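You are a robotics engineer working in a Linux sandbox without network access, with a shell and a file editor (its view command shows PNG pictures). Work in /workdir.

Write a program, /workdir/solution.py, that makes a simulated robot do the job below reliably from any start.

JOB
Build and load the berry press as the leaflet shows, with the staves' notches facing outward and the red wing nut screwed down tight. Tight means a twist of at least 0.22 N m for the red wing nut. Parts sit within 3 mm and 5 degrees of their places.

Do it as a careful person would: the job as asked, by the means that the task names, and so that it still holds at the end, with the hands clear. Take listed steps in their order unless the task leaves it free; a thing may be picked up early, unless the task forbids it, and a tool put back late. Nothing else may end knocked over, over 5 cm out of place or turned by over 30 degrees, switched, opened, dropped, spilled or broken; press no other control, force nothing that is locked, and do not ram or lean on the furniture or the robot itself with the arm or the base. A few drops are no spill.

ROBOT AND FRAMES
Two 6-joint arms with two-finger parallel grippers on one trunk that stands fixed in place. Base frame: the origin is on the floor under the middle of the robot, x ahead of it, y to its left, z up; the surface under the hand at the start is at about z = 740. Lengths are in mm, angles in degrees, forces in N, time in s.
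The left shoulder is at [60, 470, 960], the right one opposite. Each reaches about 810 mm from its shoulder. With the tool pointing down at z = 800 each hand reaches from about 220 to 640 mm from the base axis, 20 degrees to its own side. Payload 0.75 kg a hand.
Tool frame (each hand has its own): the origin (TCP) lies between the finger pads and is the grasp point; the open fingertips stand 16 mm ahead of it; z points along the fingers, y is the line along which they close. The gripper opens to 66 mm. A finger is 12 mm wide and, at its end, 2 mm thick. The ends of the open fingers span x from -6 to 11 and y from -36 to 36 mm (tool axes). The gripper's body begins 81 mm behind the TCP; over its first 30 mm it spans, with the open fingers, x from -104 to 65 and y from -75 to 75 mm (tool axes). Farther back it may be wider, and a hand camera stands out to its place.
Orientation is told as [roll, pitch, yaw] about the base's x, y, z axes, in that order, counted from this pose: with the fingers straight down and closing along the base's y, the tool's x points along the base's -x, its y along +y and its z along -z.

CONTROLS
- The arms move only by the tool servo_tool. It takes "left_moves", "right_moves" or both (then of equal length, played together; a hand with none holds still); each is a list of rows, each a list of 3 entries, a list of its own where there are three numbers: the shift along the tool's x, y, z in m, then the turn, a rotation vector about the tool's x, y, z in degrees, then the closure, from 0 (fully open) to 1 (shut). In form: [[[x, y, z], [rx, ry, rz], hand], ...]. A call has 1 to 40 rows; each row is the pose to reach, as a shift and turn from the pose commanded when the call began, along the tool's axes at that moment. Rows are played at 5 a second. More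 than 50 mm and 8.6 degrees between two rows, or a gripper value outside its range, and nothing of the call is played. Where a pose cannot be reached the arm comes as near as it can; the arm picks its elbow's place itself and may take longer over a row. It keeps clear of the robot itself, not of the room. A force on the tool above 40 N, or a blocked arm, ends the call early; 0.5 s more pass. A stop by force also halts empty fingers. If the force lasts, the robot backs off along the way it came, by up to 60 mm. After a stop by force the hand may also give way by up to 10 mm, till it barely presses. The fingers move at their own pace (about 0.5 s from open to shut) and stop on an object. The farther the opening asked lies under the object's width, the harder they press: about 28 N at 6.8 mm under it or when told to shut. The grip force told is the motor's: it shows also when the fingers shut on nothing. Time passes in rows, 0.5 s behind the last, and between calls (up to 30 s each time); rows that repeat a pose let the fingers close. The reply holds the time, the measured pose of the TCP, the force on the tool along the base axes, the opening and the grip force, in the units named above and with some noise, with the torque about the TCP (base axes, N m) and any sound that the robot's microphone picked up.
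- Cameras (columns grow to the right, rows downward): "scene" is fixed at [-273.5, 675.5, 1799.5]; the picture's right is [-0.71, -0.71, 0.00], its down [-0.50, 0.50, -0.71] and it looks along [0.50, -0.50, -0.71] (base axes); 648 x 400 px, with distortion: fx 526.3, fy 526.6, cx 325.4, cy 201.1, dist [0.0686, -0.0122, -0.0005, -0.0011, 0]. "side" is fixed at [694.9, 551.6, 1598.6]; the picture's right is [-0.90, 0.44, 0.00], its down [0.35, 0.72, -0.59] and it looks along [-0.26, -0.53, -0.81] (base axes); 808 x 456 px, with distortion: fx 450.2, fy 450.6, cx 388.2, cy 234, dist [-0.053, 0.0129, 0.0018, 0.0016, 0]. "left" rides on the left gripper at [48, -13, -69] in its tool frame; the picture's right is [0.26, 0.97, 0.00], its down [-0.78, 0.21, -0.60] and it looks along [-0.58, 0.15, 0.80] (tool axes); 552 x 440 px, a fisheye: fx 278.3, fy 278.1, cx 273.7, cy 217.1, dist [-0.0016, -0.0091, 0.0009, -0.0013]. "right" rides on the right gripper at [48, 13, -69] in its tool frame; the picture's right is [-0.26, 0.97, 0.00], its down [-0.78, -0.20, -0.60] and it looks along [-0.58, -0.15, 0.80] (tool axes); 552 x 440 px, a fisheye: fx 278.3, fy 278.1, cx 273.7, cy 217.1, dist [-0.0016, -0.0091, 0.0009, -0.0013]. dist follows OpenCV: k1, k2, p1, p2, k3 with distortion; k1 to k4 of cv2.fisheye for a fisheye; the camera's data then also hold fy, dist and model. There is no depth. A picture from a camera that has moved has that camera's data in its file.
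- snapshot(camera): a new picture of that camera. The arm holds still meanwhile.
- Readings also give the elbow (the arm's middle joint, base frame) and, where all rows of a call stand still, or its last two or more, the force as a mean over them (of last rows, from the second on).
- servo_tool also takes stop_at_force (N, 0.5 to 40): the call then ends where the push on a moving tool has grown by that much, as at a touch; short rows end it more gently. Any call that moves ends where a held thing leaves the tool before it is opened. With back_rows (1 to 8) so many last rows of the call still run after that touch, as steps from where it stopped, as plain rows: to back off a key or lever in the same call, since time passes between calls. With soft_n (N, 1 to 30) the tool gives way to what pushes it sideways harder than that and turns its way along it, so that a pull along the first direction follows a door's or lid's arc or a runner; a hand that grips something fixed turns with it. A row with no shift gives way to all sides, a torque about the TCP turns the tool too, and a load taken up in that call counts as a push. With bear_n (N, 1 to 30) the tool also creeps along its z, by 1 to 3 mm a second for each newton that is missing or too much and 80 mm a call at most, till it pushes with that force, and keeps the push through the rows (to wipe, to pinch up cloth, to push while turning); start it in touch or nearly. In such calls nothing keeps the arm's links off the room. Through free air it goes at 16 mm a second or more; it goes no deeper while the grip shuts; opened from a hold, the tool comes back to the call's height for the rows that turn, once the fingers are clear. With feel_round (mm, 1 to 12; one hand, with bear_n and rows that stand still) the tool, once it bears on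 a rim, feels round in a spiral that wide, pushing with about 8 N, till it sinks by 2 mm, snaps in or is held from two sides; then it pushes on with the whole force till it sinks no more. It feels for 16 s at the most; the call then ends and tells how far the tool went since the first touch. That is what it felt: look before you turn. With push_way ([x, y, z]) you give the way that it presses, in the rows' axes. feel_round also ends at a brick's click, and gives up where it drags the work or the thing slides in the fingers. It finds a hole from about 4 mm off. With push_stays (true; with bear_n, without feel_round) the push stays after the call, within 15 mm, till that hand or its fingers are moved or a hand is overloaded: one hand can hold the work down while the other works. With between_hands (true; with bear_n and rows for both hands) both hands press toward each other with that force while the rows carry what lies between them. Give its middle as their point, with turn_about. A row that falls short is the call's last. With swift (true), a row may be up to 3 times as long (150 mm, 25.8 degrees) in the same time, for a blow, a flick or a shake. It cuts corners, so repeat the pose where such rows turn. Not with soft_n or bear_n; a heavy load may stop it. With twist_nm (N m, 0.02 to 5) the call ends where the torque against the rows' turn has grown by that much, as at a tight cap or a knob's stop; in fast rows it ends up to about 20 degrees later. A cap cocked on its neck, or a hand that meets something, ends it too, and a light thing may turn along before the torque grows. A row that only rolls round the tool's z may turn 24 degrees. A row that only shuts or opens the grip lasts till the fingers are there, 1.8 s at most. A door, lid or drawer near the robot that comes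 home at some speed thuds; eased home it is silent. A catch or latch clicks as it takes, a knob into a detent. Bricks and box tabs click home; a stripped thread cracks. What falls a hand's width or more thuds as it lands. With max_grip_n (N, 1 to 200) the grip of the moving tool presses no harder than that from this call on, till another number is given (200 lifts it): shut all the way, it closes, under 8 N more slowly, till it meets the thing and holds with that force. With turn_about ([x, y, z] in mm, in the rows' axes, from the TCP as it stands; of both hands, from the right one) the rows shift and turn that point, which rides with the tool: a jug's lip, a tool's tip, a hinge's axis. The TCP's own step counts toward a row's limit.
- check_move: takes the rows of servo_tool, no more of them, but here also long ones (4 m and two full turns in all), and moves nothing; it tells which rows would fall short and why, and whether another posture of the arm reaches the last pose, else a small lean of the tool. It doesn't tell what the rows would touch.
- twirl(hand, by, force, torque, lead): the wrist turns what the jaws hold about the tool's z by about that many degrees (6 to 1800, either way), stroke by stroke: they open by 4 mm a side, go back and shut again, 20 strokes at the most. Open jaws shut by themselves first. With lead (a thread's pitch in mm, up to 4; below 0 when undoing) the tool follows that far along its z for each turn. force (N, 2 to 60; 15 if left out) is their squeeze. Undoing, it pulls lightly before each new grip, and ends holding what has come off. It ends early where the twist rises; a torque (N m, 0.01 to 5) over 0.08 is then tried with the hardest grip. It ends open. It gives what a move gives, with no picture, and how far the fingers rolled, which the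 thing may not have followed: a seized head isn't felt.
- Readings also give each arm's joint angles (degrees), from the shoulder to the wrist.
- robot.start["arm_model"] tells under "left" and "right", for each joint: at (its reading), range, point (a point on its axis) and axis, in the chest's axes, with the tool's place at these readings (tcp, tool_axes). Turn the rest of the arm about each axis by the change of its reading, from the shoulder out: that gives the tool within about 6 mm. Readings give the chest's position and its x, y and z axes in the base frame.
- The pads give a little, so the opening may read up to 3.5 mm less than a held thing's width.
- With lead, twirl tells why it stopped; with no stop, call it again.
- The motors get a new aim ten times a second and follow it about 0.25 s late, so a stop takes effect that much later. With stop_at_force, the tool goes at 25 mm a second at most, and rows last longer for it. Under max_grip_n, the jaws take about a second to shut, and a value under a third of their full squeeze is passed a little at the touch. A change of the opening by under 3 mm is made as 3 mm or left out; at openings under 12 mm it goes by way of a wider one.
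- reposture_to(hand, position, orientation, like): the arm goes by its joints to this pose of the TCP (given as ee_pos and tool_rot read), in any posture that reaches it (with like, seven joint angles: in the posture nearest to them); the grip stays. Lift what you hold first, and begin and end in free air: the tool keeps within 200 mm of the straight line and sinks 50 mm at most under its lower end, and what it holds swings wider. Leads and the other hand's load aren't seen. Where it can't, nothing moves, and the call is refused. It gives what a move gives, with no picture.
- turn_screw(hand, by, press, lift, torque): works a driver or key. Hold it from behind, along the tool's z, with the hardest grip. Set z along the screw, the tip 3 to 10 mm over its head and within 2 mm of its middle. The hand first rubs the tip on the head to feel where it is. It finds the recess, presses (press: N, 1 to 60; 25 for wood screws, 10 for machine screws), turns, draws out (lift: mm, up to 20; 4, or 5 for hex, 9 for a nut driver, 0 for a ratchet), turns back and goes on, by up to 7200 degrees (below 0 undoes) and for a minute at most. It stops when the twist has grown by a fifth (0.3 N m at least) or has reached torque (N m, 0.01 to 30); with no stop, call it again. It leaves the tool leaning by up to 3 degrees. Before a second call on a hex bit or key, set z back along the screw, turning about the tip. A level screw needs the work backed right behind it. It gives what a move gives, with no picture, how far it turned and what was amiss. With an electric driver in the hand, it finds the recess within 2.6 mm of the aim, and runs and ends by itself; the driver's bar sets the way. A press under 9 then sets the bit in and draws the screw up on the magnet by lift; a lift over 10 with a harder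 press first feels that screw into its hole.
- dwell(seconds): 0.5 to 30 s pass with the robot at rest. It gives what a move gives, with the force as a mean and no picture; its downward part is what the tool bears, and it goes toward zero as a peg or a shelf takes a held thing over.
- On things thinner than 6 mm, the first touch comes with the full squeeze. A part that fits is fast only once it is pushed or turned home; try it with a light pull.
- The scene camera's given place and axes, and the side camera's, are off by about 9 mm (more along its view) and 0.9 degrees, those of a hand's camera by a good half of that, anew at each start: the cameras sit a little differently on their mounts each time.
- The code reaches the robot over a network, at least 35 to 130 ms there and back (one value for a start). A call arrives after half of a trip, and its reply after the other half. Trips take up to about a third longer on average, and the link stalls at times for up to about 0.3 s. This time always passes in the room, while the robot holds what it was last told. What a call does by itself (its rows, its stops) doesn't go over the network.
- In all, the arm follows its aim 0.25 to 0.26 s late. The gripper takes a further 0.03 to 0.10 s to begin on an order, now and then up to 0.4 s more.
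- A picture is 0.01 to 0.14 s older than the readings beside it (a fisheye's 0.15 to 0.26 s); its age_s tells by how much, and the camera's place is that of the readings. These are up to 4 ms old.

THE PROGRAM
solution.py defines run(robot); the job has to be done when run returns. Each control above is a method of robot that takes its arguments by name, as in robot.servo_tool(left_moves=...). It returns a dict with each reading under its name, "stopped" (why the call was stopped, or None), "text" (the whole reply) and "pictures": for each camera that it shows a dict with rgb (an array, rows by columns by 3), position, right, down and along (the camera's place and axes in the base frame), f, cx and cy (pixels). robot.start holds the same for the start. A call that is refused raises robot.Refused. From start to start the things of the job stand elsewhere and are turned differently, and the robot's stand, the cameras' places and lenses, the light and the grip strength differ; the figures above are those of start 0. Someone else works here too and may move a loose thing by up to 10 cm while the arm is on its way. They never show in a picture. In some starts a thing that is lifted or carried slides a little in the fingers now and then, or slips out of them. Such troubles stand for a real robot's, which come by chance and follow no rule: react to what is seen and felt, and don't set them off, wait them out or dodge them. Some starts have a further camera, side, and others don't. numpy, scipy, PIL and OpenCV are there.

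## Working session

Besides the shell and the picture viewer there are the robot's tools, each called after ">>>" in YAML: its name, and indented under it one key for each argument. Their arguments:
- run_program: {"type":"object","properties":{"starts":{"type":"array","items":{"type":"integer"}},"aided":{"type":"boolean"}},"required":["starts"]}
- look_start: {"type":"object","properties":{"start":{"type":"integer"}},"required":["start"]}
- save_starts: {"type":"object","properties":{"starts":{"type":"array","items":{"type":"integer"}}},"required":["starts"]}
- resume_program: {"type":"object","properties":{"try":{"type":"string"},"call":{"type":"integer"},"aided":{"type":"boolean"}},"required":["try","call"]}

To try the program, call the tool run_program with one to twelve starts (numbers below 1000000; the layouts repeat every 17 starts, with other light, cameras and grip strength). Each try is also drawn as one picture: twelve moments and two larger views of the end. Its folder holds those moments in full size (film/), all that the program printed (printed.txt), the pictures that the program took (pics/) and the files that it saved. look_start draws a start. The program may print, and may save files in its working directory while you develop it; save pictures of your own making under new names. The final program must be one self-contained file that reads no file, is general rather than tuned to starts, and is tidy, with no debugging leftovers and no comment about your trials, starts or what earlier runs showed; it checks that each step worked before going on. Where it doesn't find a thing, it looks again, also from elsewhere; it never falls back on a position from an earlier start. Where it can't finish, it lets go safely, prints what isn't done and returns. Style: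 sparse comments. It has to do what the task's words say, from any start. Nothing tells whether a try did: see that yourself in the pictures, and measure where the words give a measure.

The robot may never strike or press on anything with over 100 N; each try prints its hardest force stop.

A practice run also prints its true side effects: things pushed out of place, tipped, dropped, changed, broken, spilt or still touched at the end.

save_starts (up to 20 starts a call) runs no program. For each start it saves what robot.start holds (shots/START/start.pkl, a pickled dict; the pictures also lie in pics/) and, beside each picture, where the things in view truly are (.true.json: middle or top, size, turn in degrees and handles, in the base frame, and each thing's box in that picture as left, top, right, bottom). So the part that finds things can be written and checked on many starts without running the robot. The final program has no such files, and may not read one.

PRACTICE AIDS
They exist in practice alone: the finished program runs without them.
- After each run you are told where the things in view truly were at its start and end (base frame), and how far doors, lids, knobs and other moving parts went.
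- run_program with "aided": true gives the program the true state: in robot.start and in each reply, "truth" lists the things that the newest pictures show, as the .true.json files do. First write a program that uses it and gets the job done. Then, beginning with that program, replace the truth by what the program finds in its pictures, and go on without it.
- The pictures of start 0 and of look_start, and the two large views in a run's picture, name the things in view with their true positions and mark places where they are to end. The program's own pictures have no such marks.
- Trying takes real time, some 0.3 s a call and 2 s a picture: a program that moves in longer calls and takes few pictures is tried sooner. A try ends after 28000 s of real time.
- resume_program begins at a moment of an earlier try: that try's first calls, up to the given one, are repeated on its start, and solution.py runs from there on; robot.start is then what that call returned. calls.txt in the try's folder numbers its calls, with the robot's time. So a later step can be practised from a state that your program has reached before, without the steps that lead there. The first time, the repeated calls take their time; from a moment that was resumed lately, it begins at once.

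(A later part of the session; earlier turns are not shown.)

```bash
cd /workdir && ls && wc -l src/*.py
```

```text
build.py
dev
lg
pics
runs
shots
solution.py
src
start0
tmp
    92 src/10_geom.py
    37 src/15_kin.py
   137 src/18_shape.py
    41 src/20_shapes.py
    27 src/22_base.py
    96 src/24_parts.py
    41 src/30_view.py
    35 src/32_colours.py
   163 src/35_fit.py
   131 src/37_find.py
    44 src/38_calib.py
    87 src/39_seek.py
   191 src/40_arm.py
   227 src/45_plan.py
   366 src/50_bench.py
   198 src/55_planner.py
   276 src/60_hands.py
   238 src/70_job.py
  2427 total
```

```bash
cd /workdir && cat src/60_hands.py
```

```text
# ---------------------------------------------------------------- handling

GENTLE = (7, 3)
NUDGE = 3.0
SLACK = {BAG: 6, HOOP: 4}  # the fingers may open no wider between these and the staves


class Snagged(Exception):
    """The held part can't go on into its seat as it is."""


class Handler(Planner):
    rack_known = False

    def roomy(self, arm, T):
        return self.relief().room(apply(T, hand_cloud(arm.side, OPEN))) >= 7.5

    def pick(self, thing, arm, grasp, T, rise):
        """Looks at a part from just behind the grasp and takes it; False if it isn't as expected."""
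        kind, twist = thing.kind, inv(thing.T) @ T
        hover = T @ grasp.entry @ pose(z=-BACK)
        opening = OPEN if abs(wrap(yaw_of(twist), kind.period)) > 1 else grasp.opening
        wide = OPEN if self.roomy(arm, hover) else opening
        if abs(arm.width - wide) > 4:
            arm.open(wide)
        self.travel(arm, hover)
        if not self.sight(arm, thing) or max(gap(T, thing.T @ twist)) > 12:
            thing.failures[arm.side, grasp] += 0.5
            return False
        if thing.amiss and not thing.jammed and not thing.seat.rejects(inv(self.base) @ thing.T):
            log('fine after all', kind.name, thing.seat.error(inv(self.base) @ thing.T), true_error(self, thing))  #D
            thing.amiss = False
            return False
        goal = thing.T @ twist @ grasp.entry
        near = goal @ pose(z=-28)
        arm.closure = 1 - opening / OPEN
        arm.follow(arm.line(goal @ pose(z=-38)) + arm.line(near, goal @ pose(z=-38)))
        arm.settle(near, within=1.2)
        arm.move(goal, GENTLE)
        arm.settle(goal, within=1.8)
        arm.close(200)
        log('gripped', arm.width, grasp.width, arm.squeeze, change(goal, arm.tool))  #D
        if kind is STAVE and grasp.width < 12 < arm.width < 15:
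            arm.open(17)
            arm.move(shifted(arm.tool, 5 * EZ), GENTLE)
            arm.close(200)
            log('gripped again', arm.width, change(goal, arm.tool))  #D
        if not -4.5 < arm.width - grasp.width < 3.5:
            thing.failures[arm.side, grasp] += 1
            self.release(arm, opening)
            return False
        off = offset(inv(arm.tool) @ thing.T @ twist @ grasp.T) * [1, 0, 1, 0, 1, 0]
        arm.held, arm.grasp, arm.grip, arm.girth = thing, grasp, motion(off) @ inv(grasp.T), arm.width
        thing.seat, thing.amiss, thing.jammed = None, False, False
        arm.move(shifted(arm.tool, rise * EZ), GENTLE, rest=0)
        return True

    def sight(self, arm, thing):
        """Measures a part's pose from near by; False if it isn't there."""
        kind = thing.kind
        mates = [t for t in self.of(kind) if norm(t.T[:3, 3] - thing.T[:3, 3]) < 110 and bool(t.seat) == bool(thing.seat)]
        doubt = (1.5, 1.5, 0.5, 1, 1, 3) if thing.seat else (1.5, 1.5, 0, 1, 1, 2) if kind is STAVE else (6, 6, 0, 0, 0, 6)
        view, bodies = self.look(arm, {t: TUMBLED if t.tumbled else doubt for t in mates}, bool(thing.seat), 26)
        if kind is STAVE and not self.rack_known:
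            self.rack_known = True
            self.flip_staves()
            flipped = self.look(arm, {t: doubt for t in mates}, False, 26, arm.view(view.pic))[1]
            log('rack', [round(sum(b[t].score for t in mates), 1) for b in (bodies, flipped)])  #D
            if sum(flipped[t].score - bodies[t].score for t in mates) > 0:
                return False
            self.flip_staves()
        good = merit(view, bodies[thing])
        log('sight', kind.name, 'score %.2f merit %.2f' % (bodies[thing].score, good), bodies[thing].d, change(arm.tool, view.tool))  #D
        if bodies[thing].score < 0.35 or (good < 0.08 and not thing.seat and not thing.tumbled):
            if not thing.seat or bodies[thing].score < 0.25:
                self.lose(thing)
            return False
        arm.adopt(view)
        thing.T, thing.shaken = bodies[thing].T, False
        return True

    def flip_staves(self):
        for thing in self.of(STAVE):
            thing.T = thing.T @ pose(yaw=180)

    def aim(self, arm, goal, seat, reach=6):
        """Looks at the held part and its seat; returns the tool pose that puts the one in the other."""
        doubts = {t: (0.7, 0.7, 0.5, 0.7, 0.7, 1) for t in self.things if t.seat and seat.kind not in (BAG, STAVE)}
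        if not self.register(arm, doubts, reach):
            self.find_base()
            raise Snagged
        arm.bias = 0.8 * arm.bias + 0.2 * arm.offset
        if arm.askew:
            raise Snagged
        return goal @ inv(arm.grip)

    def align(self, arm, goal, seat, height):
        """Steadies the held part that high over its goal, by eye; returns the tool pose at the goal."""
        for _ in range(3):
            T = goal @ inv(arm.grip)
            arm.settle(lean_to_reach(arm.side, shifted(T, height * EZ), arm.grip[:3, 3]), arm.grip[:3, 3], 0.7)
            T = self.aim(arm, goal, seat)
            d = arm.miss(shifted(T, height * EZ), arm.grip[:3, 3])
            log('gate', d)  #D
            if norm(d[:2]) < 1.1 and norm(d[3:]) < 2.2:
                break
        return T

    def present(self, arm, goal, seat, stray):
        """Brings the held part to rest just over the mouth of its seat; returns the tool pose under it at the goal's level."""
        frame, depth, gate = self.base @ seat.at, seat.depth, 8 if seat.narrow else 4
        start, goal = (frame @ shift @ inv(frame) @ goal for shift in (seat.aside, seat.mouth @ pose(*stray)))
        self.travel(arm, lean_to_reach(arm.side, shifted(start @ inv(arm.grip), (depth + 16) * EZ), arm.grip[:3, 3]))
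        T = self.aim(arm, goal, seat, 16)
        over, low = (lean_to_reach(arm.side, shifted(T, (depth + h) * EZ), arm.grip[:3, 3]) for h in (14, gate))
        arm.follow(arm.line(over) + arm.line(low, over), GENTLE)
        return self.align(arm, goal, seat, depth + gate)

    @staticmethod
    def sink(arm, T, height, most=np.inf):
        """Lowers the held part straight down to that height over its goal; returns the height it has reached."""
        arm.move(shifted(arm.tool, max(arm.miss(T, arm.grip[:3, 3])[2] + height, -most) * EZ), CREEP, rest=1)
        log('sunk to', height, arm.miss(T, arm.grip[:3, 3]), arm.force)  #D
        return -arm.miss(T, arm.grip[:3, 3])[2]

    def creep(self, arm, T, height):
        """Lowers the held part in small steps, and keeps it on its line."""
        for _ in range(int((-arm.miss(T, arm.grip[:3, 3])[2] - height) / 3) + 2):
            reached = self.sink(arm, T, height, 3)
            if reached < height + 1:
                break
            arm.steer(shifted(T, reached * EZ), arm.grip[:3, 3], 0.7)

    def lower(self, arm, goal, seat, stray):
        """Takes the held part down to its goal."""
        if seat.play and max(gap(arm.tool @ arm.grip, goal)) < 12:
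            return self.bed(arm, goal, seat, NUDGE)
        T = self.present(arm, goal, seat, stray)
        grip = arm.grip
        if seat.narrow:
            self.creep(arm, T, seat.depth - 1)
        for height in seat.stages:
            reached = self.sink(arm, T, height)
            if reached > height + 7:
                raise Snagged
            if seat.kind is BOARD:
                self.look(arm)
                if gap(grip, arm.grip)[1] > 5:
                    raise Snagged
                arm.steer(shifted(T, reached * EZ), arm.grip[:3, 3], 0.9)
        if seat.play and not seat.fall:
            self.bed(arm, goal, seat, min(seat.stages) - 1)
        elif not any(self.sink(arm, T, seat.fall - 2) < seat.fall + limit for limit in (1.5, seat.proud + 0.5)):
            raise Snagged
        arm.held.jammed = seat.kind is HOOP  # the inner finger tips staves inward; easing the hoop by a lug frees them

    def bed(self, arm, goal, seat, height):
        """The last millimetres into a seat that doesn't guide the part."""
        T = self.align(arm, goal, seat, height)
        height = self.sink(arm, T, 0.5)
        if height > 4.5:
            raise Snagged
        arm.settle(shifted(T, height * EZ), arm.grip[:3, 3], 0.8)

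    def stand(self, arm, goal):
        """Takes the held part down to a place on the table."""
        self.travel(arm, lean_to_reach(arm.side, shifted(goal @ inv(arm.grip), 18 * EZ), arm.grip[:3, 3]))
        self.look(arm)
        T, point = goal @ inv(arm.grip), arm.grip[:3, 3]
        arm.settle(lean_to_reach(arm.side, shifted(T, 8 * EZ), point), point, 3)
        if not any(self.sink(arm, T, -2) < limit for limit in (1.5, 14)):
            raise Snagged

    def put(self, arm, goal, seat, stray=(0, 0)):
        """Sets the held part down; where it hangs, backs off and returns False."""
        thing = arm.held
        try:
            if seat:
                self.lower(arm, goal, seat, stray)
            else:
                self.stand(arm, goal)
        except Snagged:
            log('SNAGGED', gap(inv(arm.grasp.T), arm.grip))  #D
            arm.sag, low = SAG, apply(arm.tool @ arm.grip, thing.kind.shape.skin(4))[:, 2].min()
            arm.move(shifted(arm.tool, max(0, goal[2, 3] + clearance(seat) + 5 - low) * EZ), GENTLE)
            return False
        thing.T, thing.seat = goal if seat else thing.kind.settled(goal), seat
        self.release(arm, min(arm.width + SLACK.get(thing.kind, OPEN), arm.grasp.opening + 2))
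        if seat:
            self.inspect(arm, thing)
        elif thing.tumbled and thing.kind in TIPPING:
            thing.shaken = True
            self.lose(thing)
        return True

    def set_aside(self, arm):
        """Puts the held part on a free spot of the table."""
        kind, relief, grasp = arm.held.kind, self.relief(arm.held), copy(arm.grasp)
        for grasp.T, most in product((inv(arm.grip), arm.grasp.T), (4, 12)):
            for T in self.spots(kind, relief, partial(handiness, SHOULDER[arm.side], arm.tool[:3, 3])):
                cost, goal = station(arm.side, kind, T, grasp, relief, clearance(None))
                if cost < most + (lean_of(grasp.T @ DOWN) / 30) ** 2:
                    arm.grip = inv(grasp.T)
                    return self.put(arm, goal, None)
        return False

    def drag_free(self, thing):
        """Draws a part that can't be gripped out into the open, with the shut fingertips on its back."""
        move = self.dragging(thing)
        if move:
            arm, touch, shift = move
            middle, thing.drags = apply(thing.T, thing.kind.middle), thing.drags + 1
            self.travel(arm, touch @ pose(z=-BACK))
            if self.sight(arm, thing):
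                press = shifted(touch, apply(thing.T, thing.kind.middle) - middle - 6 * EZ)
                arm.close(200)
                arm.settle(shifted(press, 20 * EZ), within=1.5)
                arm.follow(arm.line(press) + arm.line(shifted(press, shift), press), CREEP)
                self.release(arm, 14)
                thing.shaken = True
                self.lose(thing)
        return move

    def release(self, arm, opening):
        arm.ease()
        arm.open(opening)
        hover = arm.tool @ pose(z=-BACK)
        arm.move(hover, (10, 3), rest=0)
        if self.roomy(arm, hover):
            arm.open()

    def inspect(self, arm, thing):
        """Measures how a part and its mate sit in their seats, and marks those that have to be set again."""
        pic = arm.picture()
        view, bodies = self.look(arm, {thing: (2, 2, 3, 3, 3, 3)}, True, 12, arm.view(pic))
        error = thing.seat.error(inv(self.base) @ bodies[thing].T)
        log('PLACED', thing.kind.name, 'score %.2f' % bodies[thing].score, error)  #D
        mates = [thing]
        if thing.seat.play and error[2] < 4:
            mates = [t for t in self.of(thing.kind) if t.seat]
            for t in mates:
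                t.T = pose(*t.T[:2, 3], TABLE + t.seat.at[2, 3], yaw_of(t.T))
            view, bodies = self.look(arm, {t: (2, 2, 0, 0, 0, 3) for t in mates}, True, 12, arm.view(pic))
        arm.adopt(view)
        for t in mates:
            if t is thing or bodies[t].score > 0.55:
                t.T = bodies[t].T
                t.amiss = t.jammed or t.seat.rejects(inv(self.base) @ t.T) or bodies[t].score < 0.3
            log('seated' if t is thing else 'mate', t.kind.name, 'score %.2f' % bodies[t].score, t.seat.error(inv(self.base) @ t.T), 'AMISS' * bool(t.amiss), true_error(self, t))  #D
        if thing.kind is STAVE and not thing.amiss:
            thing.T = self.base @ thing.seat.at

    def recover(self, arm):
        """After a move that was cut short: lifts the hand clear, and finds the part again if it has fallen."""
        thing = arm.held
        dropped = thing and arm.width < arm.girth / 2
        log('RECOVER', thing and thing.kind.name, 'held' * bool(arm.held), 'dropped' * bool(dropped), arm.tool[:3, 3], arm.width)  #D
        arm.sync()
        if dropped:
            T, arm.held, thing.shaken = arm.tool @ arm.grip, None, True
            free = [seat for seat in SEATS[thing.kind] if all(t.seat is not seat for t in self.things)]
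            thing.seat = next((seat for seat in free if norm((T - self.base @ seat.at)[:2, 3]) < 15), None)
            thing.T = pose(*T[:2, 3], TABLE + thing.seat.at[2, 3] if thing.seat else thing.kind.level, yaw_of(T))
        elif not arm.held:
            arm.open(max(arm.width, 14))
        arm.move(lean_to_reach(arm.side, shifted(arm.tool, 30 * EZ), np.zeros(3)), GENTLE)
        if dropped:
            arm.move(lean_to_reach(arm.side, shifted(arm.tool, 40 * EZ), np.zeros(3)))
            arm.open()
            if thing.seat:
                self.inspect(arm, thing)
                thing.amiss = True
            else:
                self.lose(thing)
```

```bash
cd /workdir && cat src/70_job.py
```

```text
# ---------------------------------------------------------------- the job

TURNING = Grasp((0, 0, 15), 0, 0, 33.2, 16, pad=(0, 0, 8))
PITCH, SEATED, TWIST = 2.3, 181.2, 0.35
ROLL, RISE = 168.0, 26.0


class Builder(Handler):
    tight = False

    def draw_base(self):
        for _ in range(8):
            side, shift, hindrances = self.better_place()
            log('base at', offset(self.base), 'awkward', self.awkwardness(self.base[:3, 3]), 'shift', side, shift)  #D
            if shift is None:
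                return
            if hindrances:
                self.carry(self.clearing(hindrances[0], shift), hindrances[0].kind)
                continue
            arm, T = self.arms[side], self.rim_grasp(side, shift)
            self.travel(arm, T @ pose(z=-60))
            if not self.check_base(arm):
                self.find_base()
                continue
            arm.open(15)
            arm.move(T @ pose(z=-24))
            arm.settle(T @ pose(z=-20), within=1)
            arm.move(T, CREEP)
            arm.close(200)
            log('rim', change(T, arm.tool))  #D
            self.drag(arm, shift)
            arm.open(13)
            arm.sag = SAG
            arm.move(arm.tool @ pose(z=-70))
            arm.open()
            if not self.place_base(arm):
                self.find_base()

    def drag(self, arm, shift):
        """Draws the base by its rim, keeping the fingers from climbing out."""
        start, moved = arm.tool, np.zeros(3)
        aim = shifted(start, -10 * EZ)
        for _ in range(20):
            if (shift - moved) @ unit(shift) < 5 or arm.width < 2:
                break
            last, aim = aim, shifted(aim, (shift - moved) * min(1, 20 / norm(shift - moved)))
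            arm.sag = SAG
            try:
                arm.follow(arm.line(aim, last), (3, 2), rest=0)
                aim = shifted(aim, np.clip(0.5 * (arm.force[2] - 1), -5, 5) * EZ)
            except Slipped:
                aim = shifted(start, change(start, arm.tool)[:3] * [1, 1, 0] - 8 * EZ)
            moved = change(start, arm.tool)[:3] * [1, 1, 0]
            log('drag', change(start, arm.tool), change(arm.tool, aim)[:3], arm.width, arm.force)  #D
        arm.sag = SAG
        arm.follow([joints(arm.side, shifted(start, moved))], CREEP)
        self.base = shifted(self.base, moved)

    def carry(self, move, kind):
        if not move:
            raise Unfinished('no way was found to move the ' + kind.name)
        thing, arm, grasp, T, goal, seat = move
        log('move', arm.side, (GRASPS[kind] + RIGHTING[kind]).index(grasp), 'lean %.0f' % lean_of(T @ grasp.T @ DOWN), T[:3, 3], goal[:3, 3], bool(seat))  #D
        base, rise = self.base, clearance(thing.seat)
        if seat and seat.play and thing.seat is seat:
            goal, rise = min((goal @ pose(yaw=a) for a in range(0, 360, kind.period)), key=lambda G: gap(G, T)[1]), NUDGE
        for attempt in range(8):
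            try:
                if not arm.held and (attempt or not self.pick(thing, arm, grasp, T, rise)):
                    return
                if attempt > 4 or (seat and (arm.askew or self.base is not base)):
                    done = self.set_aside(arm)
                else:
                    done = self.put(arm, goal, seat, polar(135 * attempt, 1.2 * (attempt > 0))[:2])
                if done:
                    return
            except Slipped:
                self.recover(arm)
            thing.failures[arm.side, grasp] += 0.5
        raise Unfinished('the ' + kind.name + ' could not be put down')

    def rescue(self, things, seat):
        """A move for one of some fallen parts, the highest first."""
        for thing in sorted(things, key=lambda t: -t.points()[:, 2].max()):
            move = (lean_of(thing.T) < 30 and self.plan([thing], seat)) or self.righting(thing)
            if move:
                return move
        return None

    def advance(self, things, seat):
        """Does the next thing toward filling a seat. Fallen parts come first if they lie at the press, else last."""
        standing, fallen = [t for t in things if not t.tumbled], [t for t in things if t.tumbled]
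        move = self.rescue(filter(self.at_press, fallen), seat) or (standing and self.plan(standing, seat))
        if not move and self.missing:
            while self.missing:
                self.find(self.missing.pop())
            return
        move = move or self.rescue([t for t in fallen if not self.at_press(t)], seat)
        stuck = (t for t in things if t.drags < 3 and (t.tumbled or (t.T[2, 3] < TABLE + 2 and not self.takes(t))))
        if move or not any(map(self.drag_free, stuck)):
            self.carry(move, seat.kind)

    def fill(self, seats):
        """Fills seats of one kind, the farthest first, and sets again what sits badly."""
        kind, resets = seats[0].kind, Counter()
        seats = sorted(seats, key=lambda s: -norm((self.base @ s.at)[:3, 3] - SHOULDER['left']))
        for _ in range(18 + 4 * len(seats)):
            done = [t.seat for t in self.of(kind) if t.seat and (not t.amiss or resets[t.seat] > 2)]
            seat = next((s for s in seats if s not in done), None)
            if seat is None:
                return
            there = [t for t in self.of(kind) if t.seat is seat]
            resets[seat] += len(there)
            self.advance(there or [t for t in self.of(kind) if t.seat not in seats[:seats.index(seat)]], seat)
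        raise Unfinished('the ' + kind.name + ' would not go into its place')

    def hub(self, arm, nut):
        """The tool's pose on the nut that leaves the wrist the longest stroke."""
        poses = [pose(*self.base[:2, 3], nut.T[2, 3], yaw_of(nut.T) + a) @ TURNING.T for a in (0, 180)]
        return min(poses, key=lambda T: (joints(arm.side, T)[5] - arm.offset[5] + ROLL) % 360)

    def sight_nut(self, arm, nut):
        """Measures how high the nut stands on the spindle and how it is turned."""
        pic, fits = arm.picture(), []
        for spin in (0, 60, -60):
            body = Body(NUT.parts, pose(*self.base[:2, 3], nut.T[2, 3], yaw_of(nut.T) + spin), (0.5, 0.5, 4, 1, 1, 20))
            swing(arm.view(pic), body, [[0], [0], span(6, 2), [0], [0], span(32, 4)])
            nut.T, expected = body.T, nut.T
            view, bodies = self.look(arm, {nut: (0.5, 0.5, 3, 1, 1, 6)}, True, 12, arm.view(pic))
            fits.append((bodies[nut].score, view, bodies[nut].T))
            nut.T = expected
            log('nut %.2f' % bodies[nut].score, offset(inv(self.base) @ bodies[nut].T), body.d[[2, 5]], bodies[nut].d[[2, 5]])  #D
            if bodies[nut].score > 0.45:
                break
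        _, view, nut.T = max(fits, key=lambda f: f[0])
        arm.adopt(view)

    def stroke(self, arm, nut):
        """Turns the nut on as far as the wrist goes; True if the twist has risen to the mark."""
        arm.roll(joints(arm.side, self.hub(arm, nut))[5] - (arm.q + arm.offset)[5], 23)
        self.sight_nut(arm, nut)
        goal = self.hub(arm, nut)
        spin = joints(arm.side, goal)[5] - (arm.q + arm.offset)[5]
        if abs(spin) > 5:
            arm.roll(spin, 23)
        arm.settle(goal @ pose(z=-RISE), within=1)
        arm.move(goal, GENTLE)
        arm.settle(goal, within=1)
        arm.close(200)
        start, tight = arm.q[5], False
        try:
            if abs(arm.width - TURNING.width) < 4:
                arm.roll(ROLL - start, 3 if nut.T[2, 3] < TABLE + SEATED + 4 else 12, twist_nm=TWIST)
        except Slipped as why:
            tight = 'torque' in str(why)
        log('stroke', arm.q[5] - start, arm.width, change(goal, arm.tool)[:3], arm.force, arm.reply[arm.side + '_wrist_torque'], tight)  #D
        nut.T = shifted(nut.T @ pose(yaw=start - arm.q[5]), PITCH * (start - arm.q[5]) / 360 * EZ)
        if not arm.synced:
            arm.sync()
        arm.ease()
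        arm.open(TURNING.opening)
        arm.move(shifted(arm.tool, RISE * EZ), (10, 3), rest=0)
        return tight

    def screw(self):
        nut, = self.of(NUT)
        arm = min(self.arms.values(), key=lambda arm: norm((self.base[:3, 3] - SHOULDER[arm.side])[:2]))
        arm.open(TURNING.opening)
        self.travel(arm, lean_to_reach(arm.side, self.hub(arm, nut) @ pose(z=-RISE), np.zeros(3)))
        stops = 0
        for _ in range(30):
            try:
                stops = (stops + 1) * (self.stroke(arm, nut) and nut.T[2, 3] < TABLE + SEATED + 4)
                if stops == 2:
                    self.sight_nut(arm, nut)  #D
                    self.tight = True
                    return
            except Slipped:
                self.recover(arm)
        raise Unfinished('the wing nut would not come tight')

    def persist(self, step, *arguments):
        """Takes a step up again after a move of it was cut short."""
        for attempt in range(4):
            try:
                if attempt and self.busy:
                    self.recover(self.busy)
                    if self.busy.held and not self.set_aside(self.busy):
                        continue
                return step(*arguments)
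            except Slipped as reason:
                why = reason
        raise Unfinished('the arm was stopped: %s' % why)

    def build(self):
        for step in (self.survey, self.draw_base):
            if step.__name__ in self.__dict__.setdefault('passed', []): continue  #D
            self.persist(step)
            self.passed.append(step.__name__); mark(self, step.__name__)  #D
        for kind, seats in SEATS.items():
            self.persist(self.fill, seats)
            if kind is BOARD:
                self.of(HOOP)[0].amiss = True
                self.persist(self.fill, SEATS[HOOP])
            mark(self, seats[0].kind.name)  #D
        self.persist(self.screw)

    def undone(self):
        good = [t.seat for t in self.things if not t.amiss]
        steps = ['seating the ' + kind.name for kind, seats in SEATS.items() if any(seat not in good for seat in seats)]
        return steps + ['tightening the wing nut'] * (not self.tight)

    def leave(self):
        """Lets go of what is held and takes the hands away."""
        arm = self.busy
        for _ in range(3 if arm else 0):
            try:
                if arm.held:
                    arm.move(shifted(arm.tool, self.relief(arm.held).drop(apply(arm.tool @ arm.grip, arm.held.kind.shape.skin(4))) * -EZ), CREEP)
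                    self.release(arm, arm.width + 8)
                return self.park(arm)
            except (Slipped, arm.robot.Refused):
                arm.sync()
                arm.open(arm.width + 8)


def run(robot):
    builder = Builder(robot)
    builder = revive(builder)  #D
    try:
        builder.build()
    except Exception as reason:
        log(_tb.format_exc())  #D
        print('Stopped:', reason)
    builder.leave()
    print('Not done: ' + ', '.join(builder.undone()) if builder.undone() else 'The press is built and screwed down.')
```

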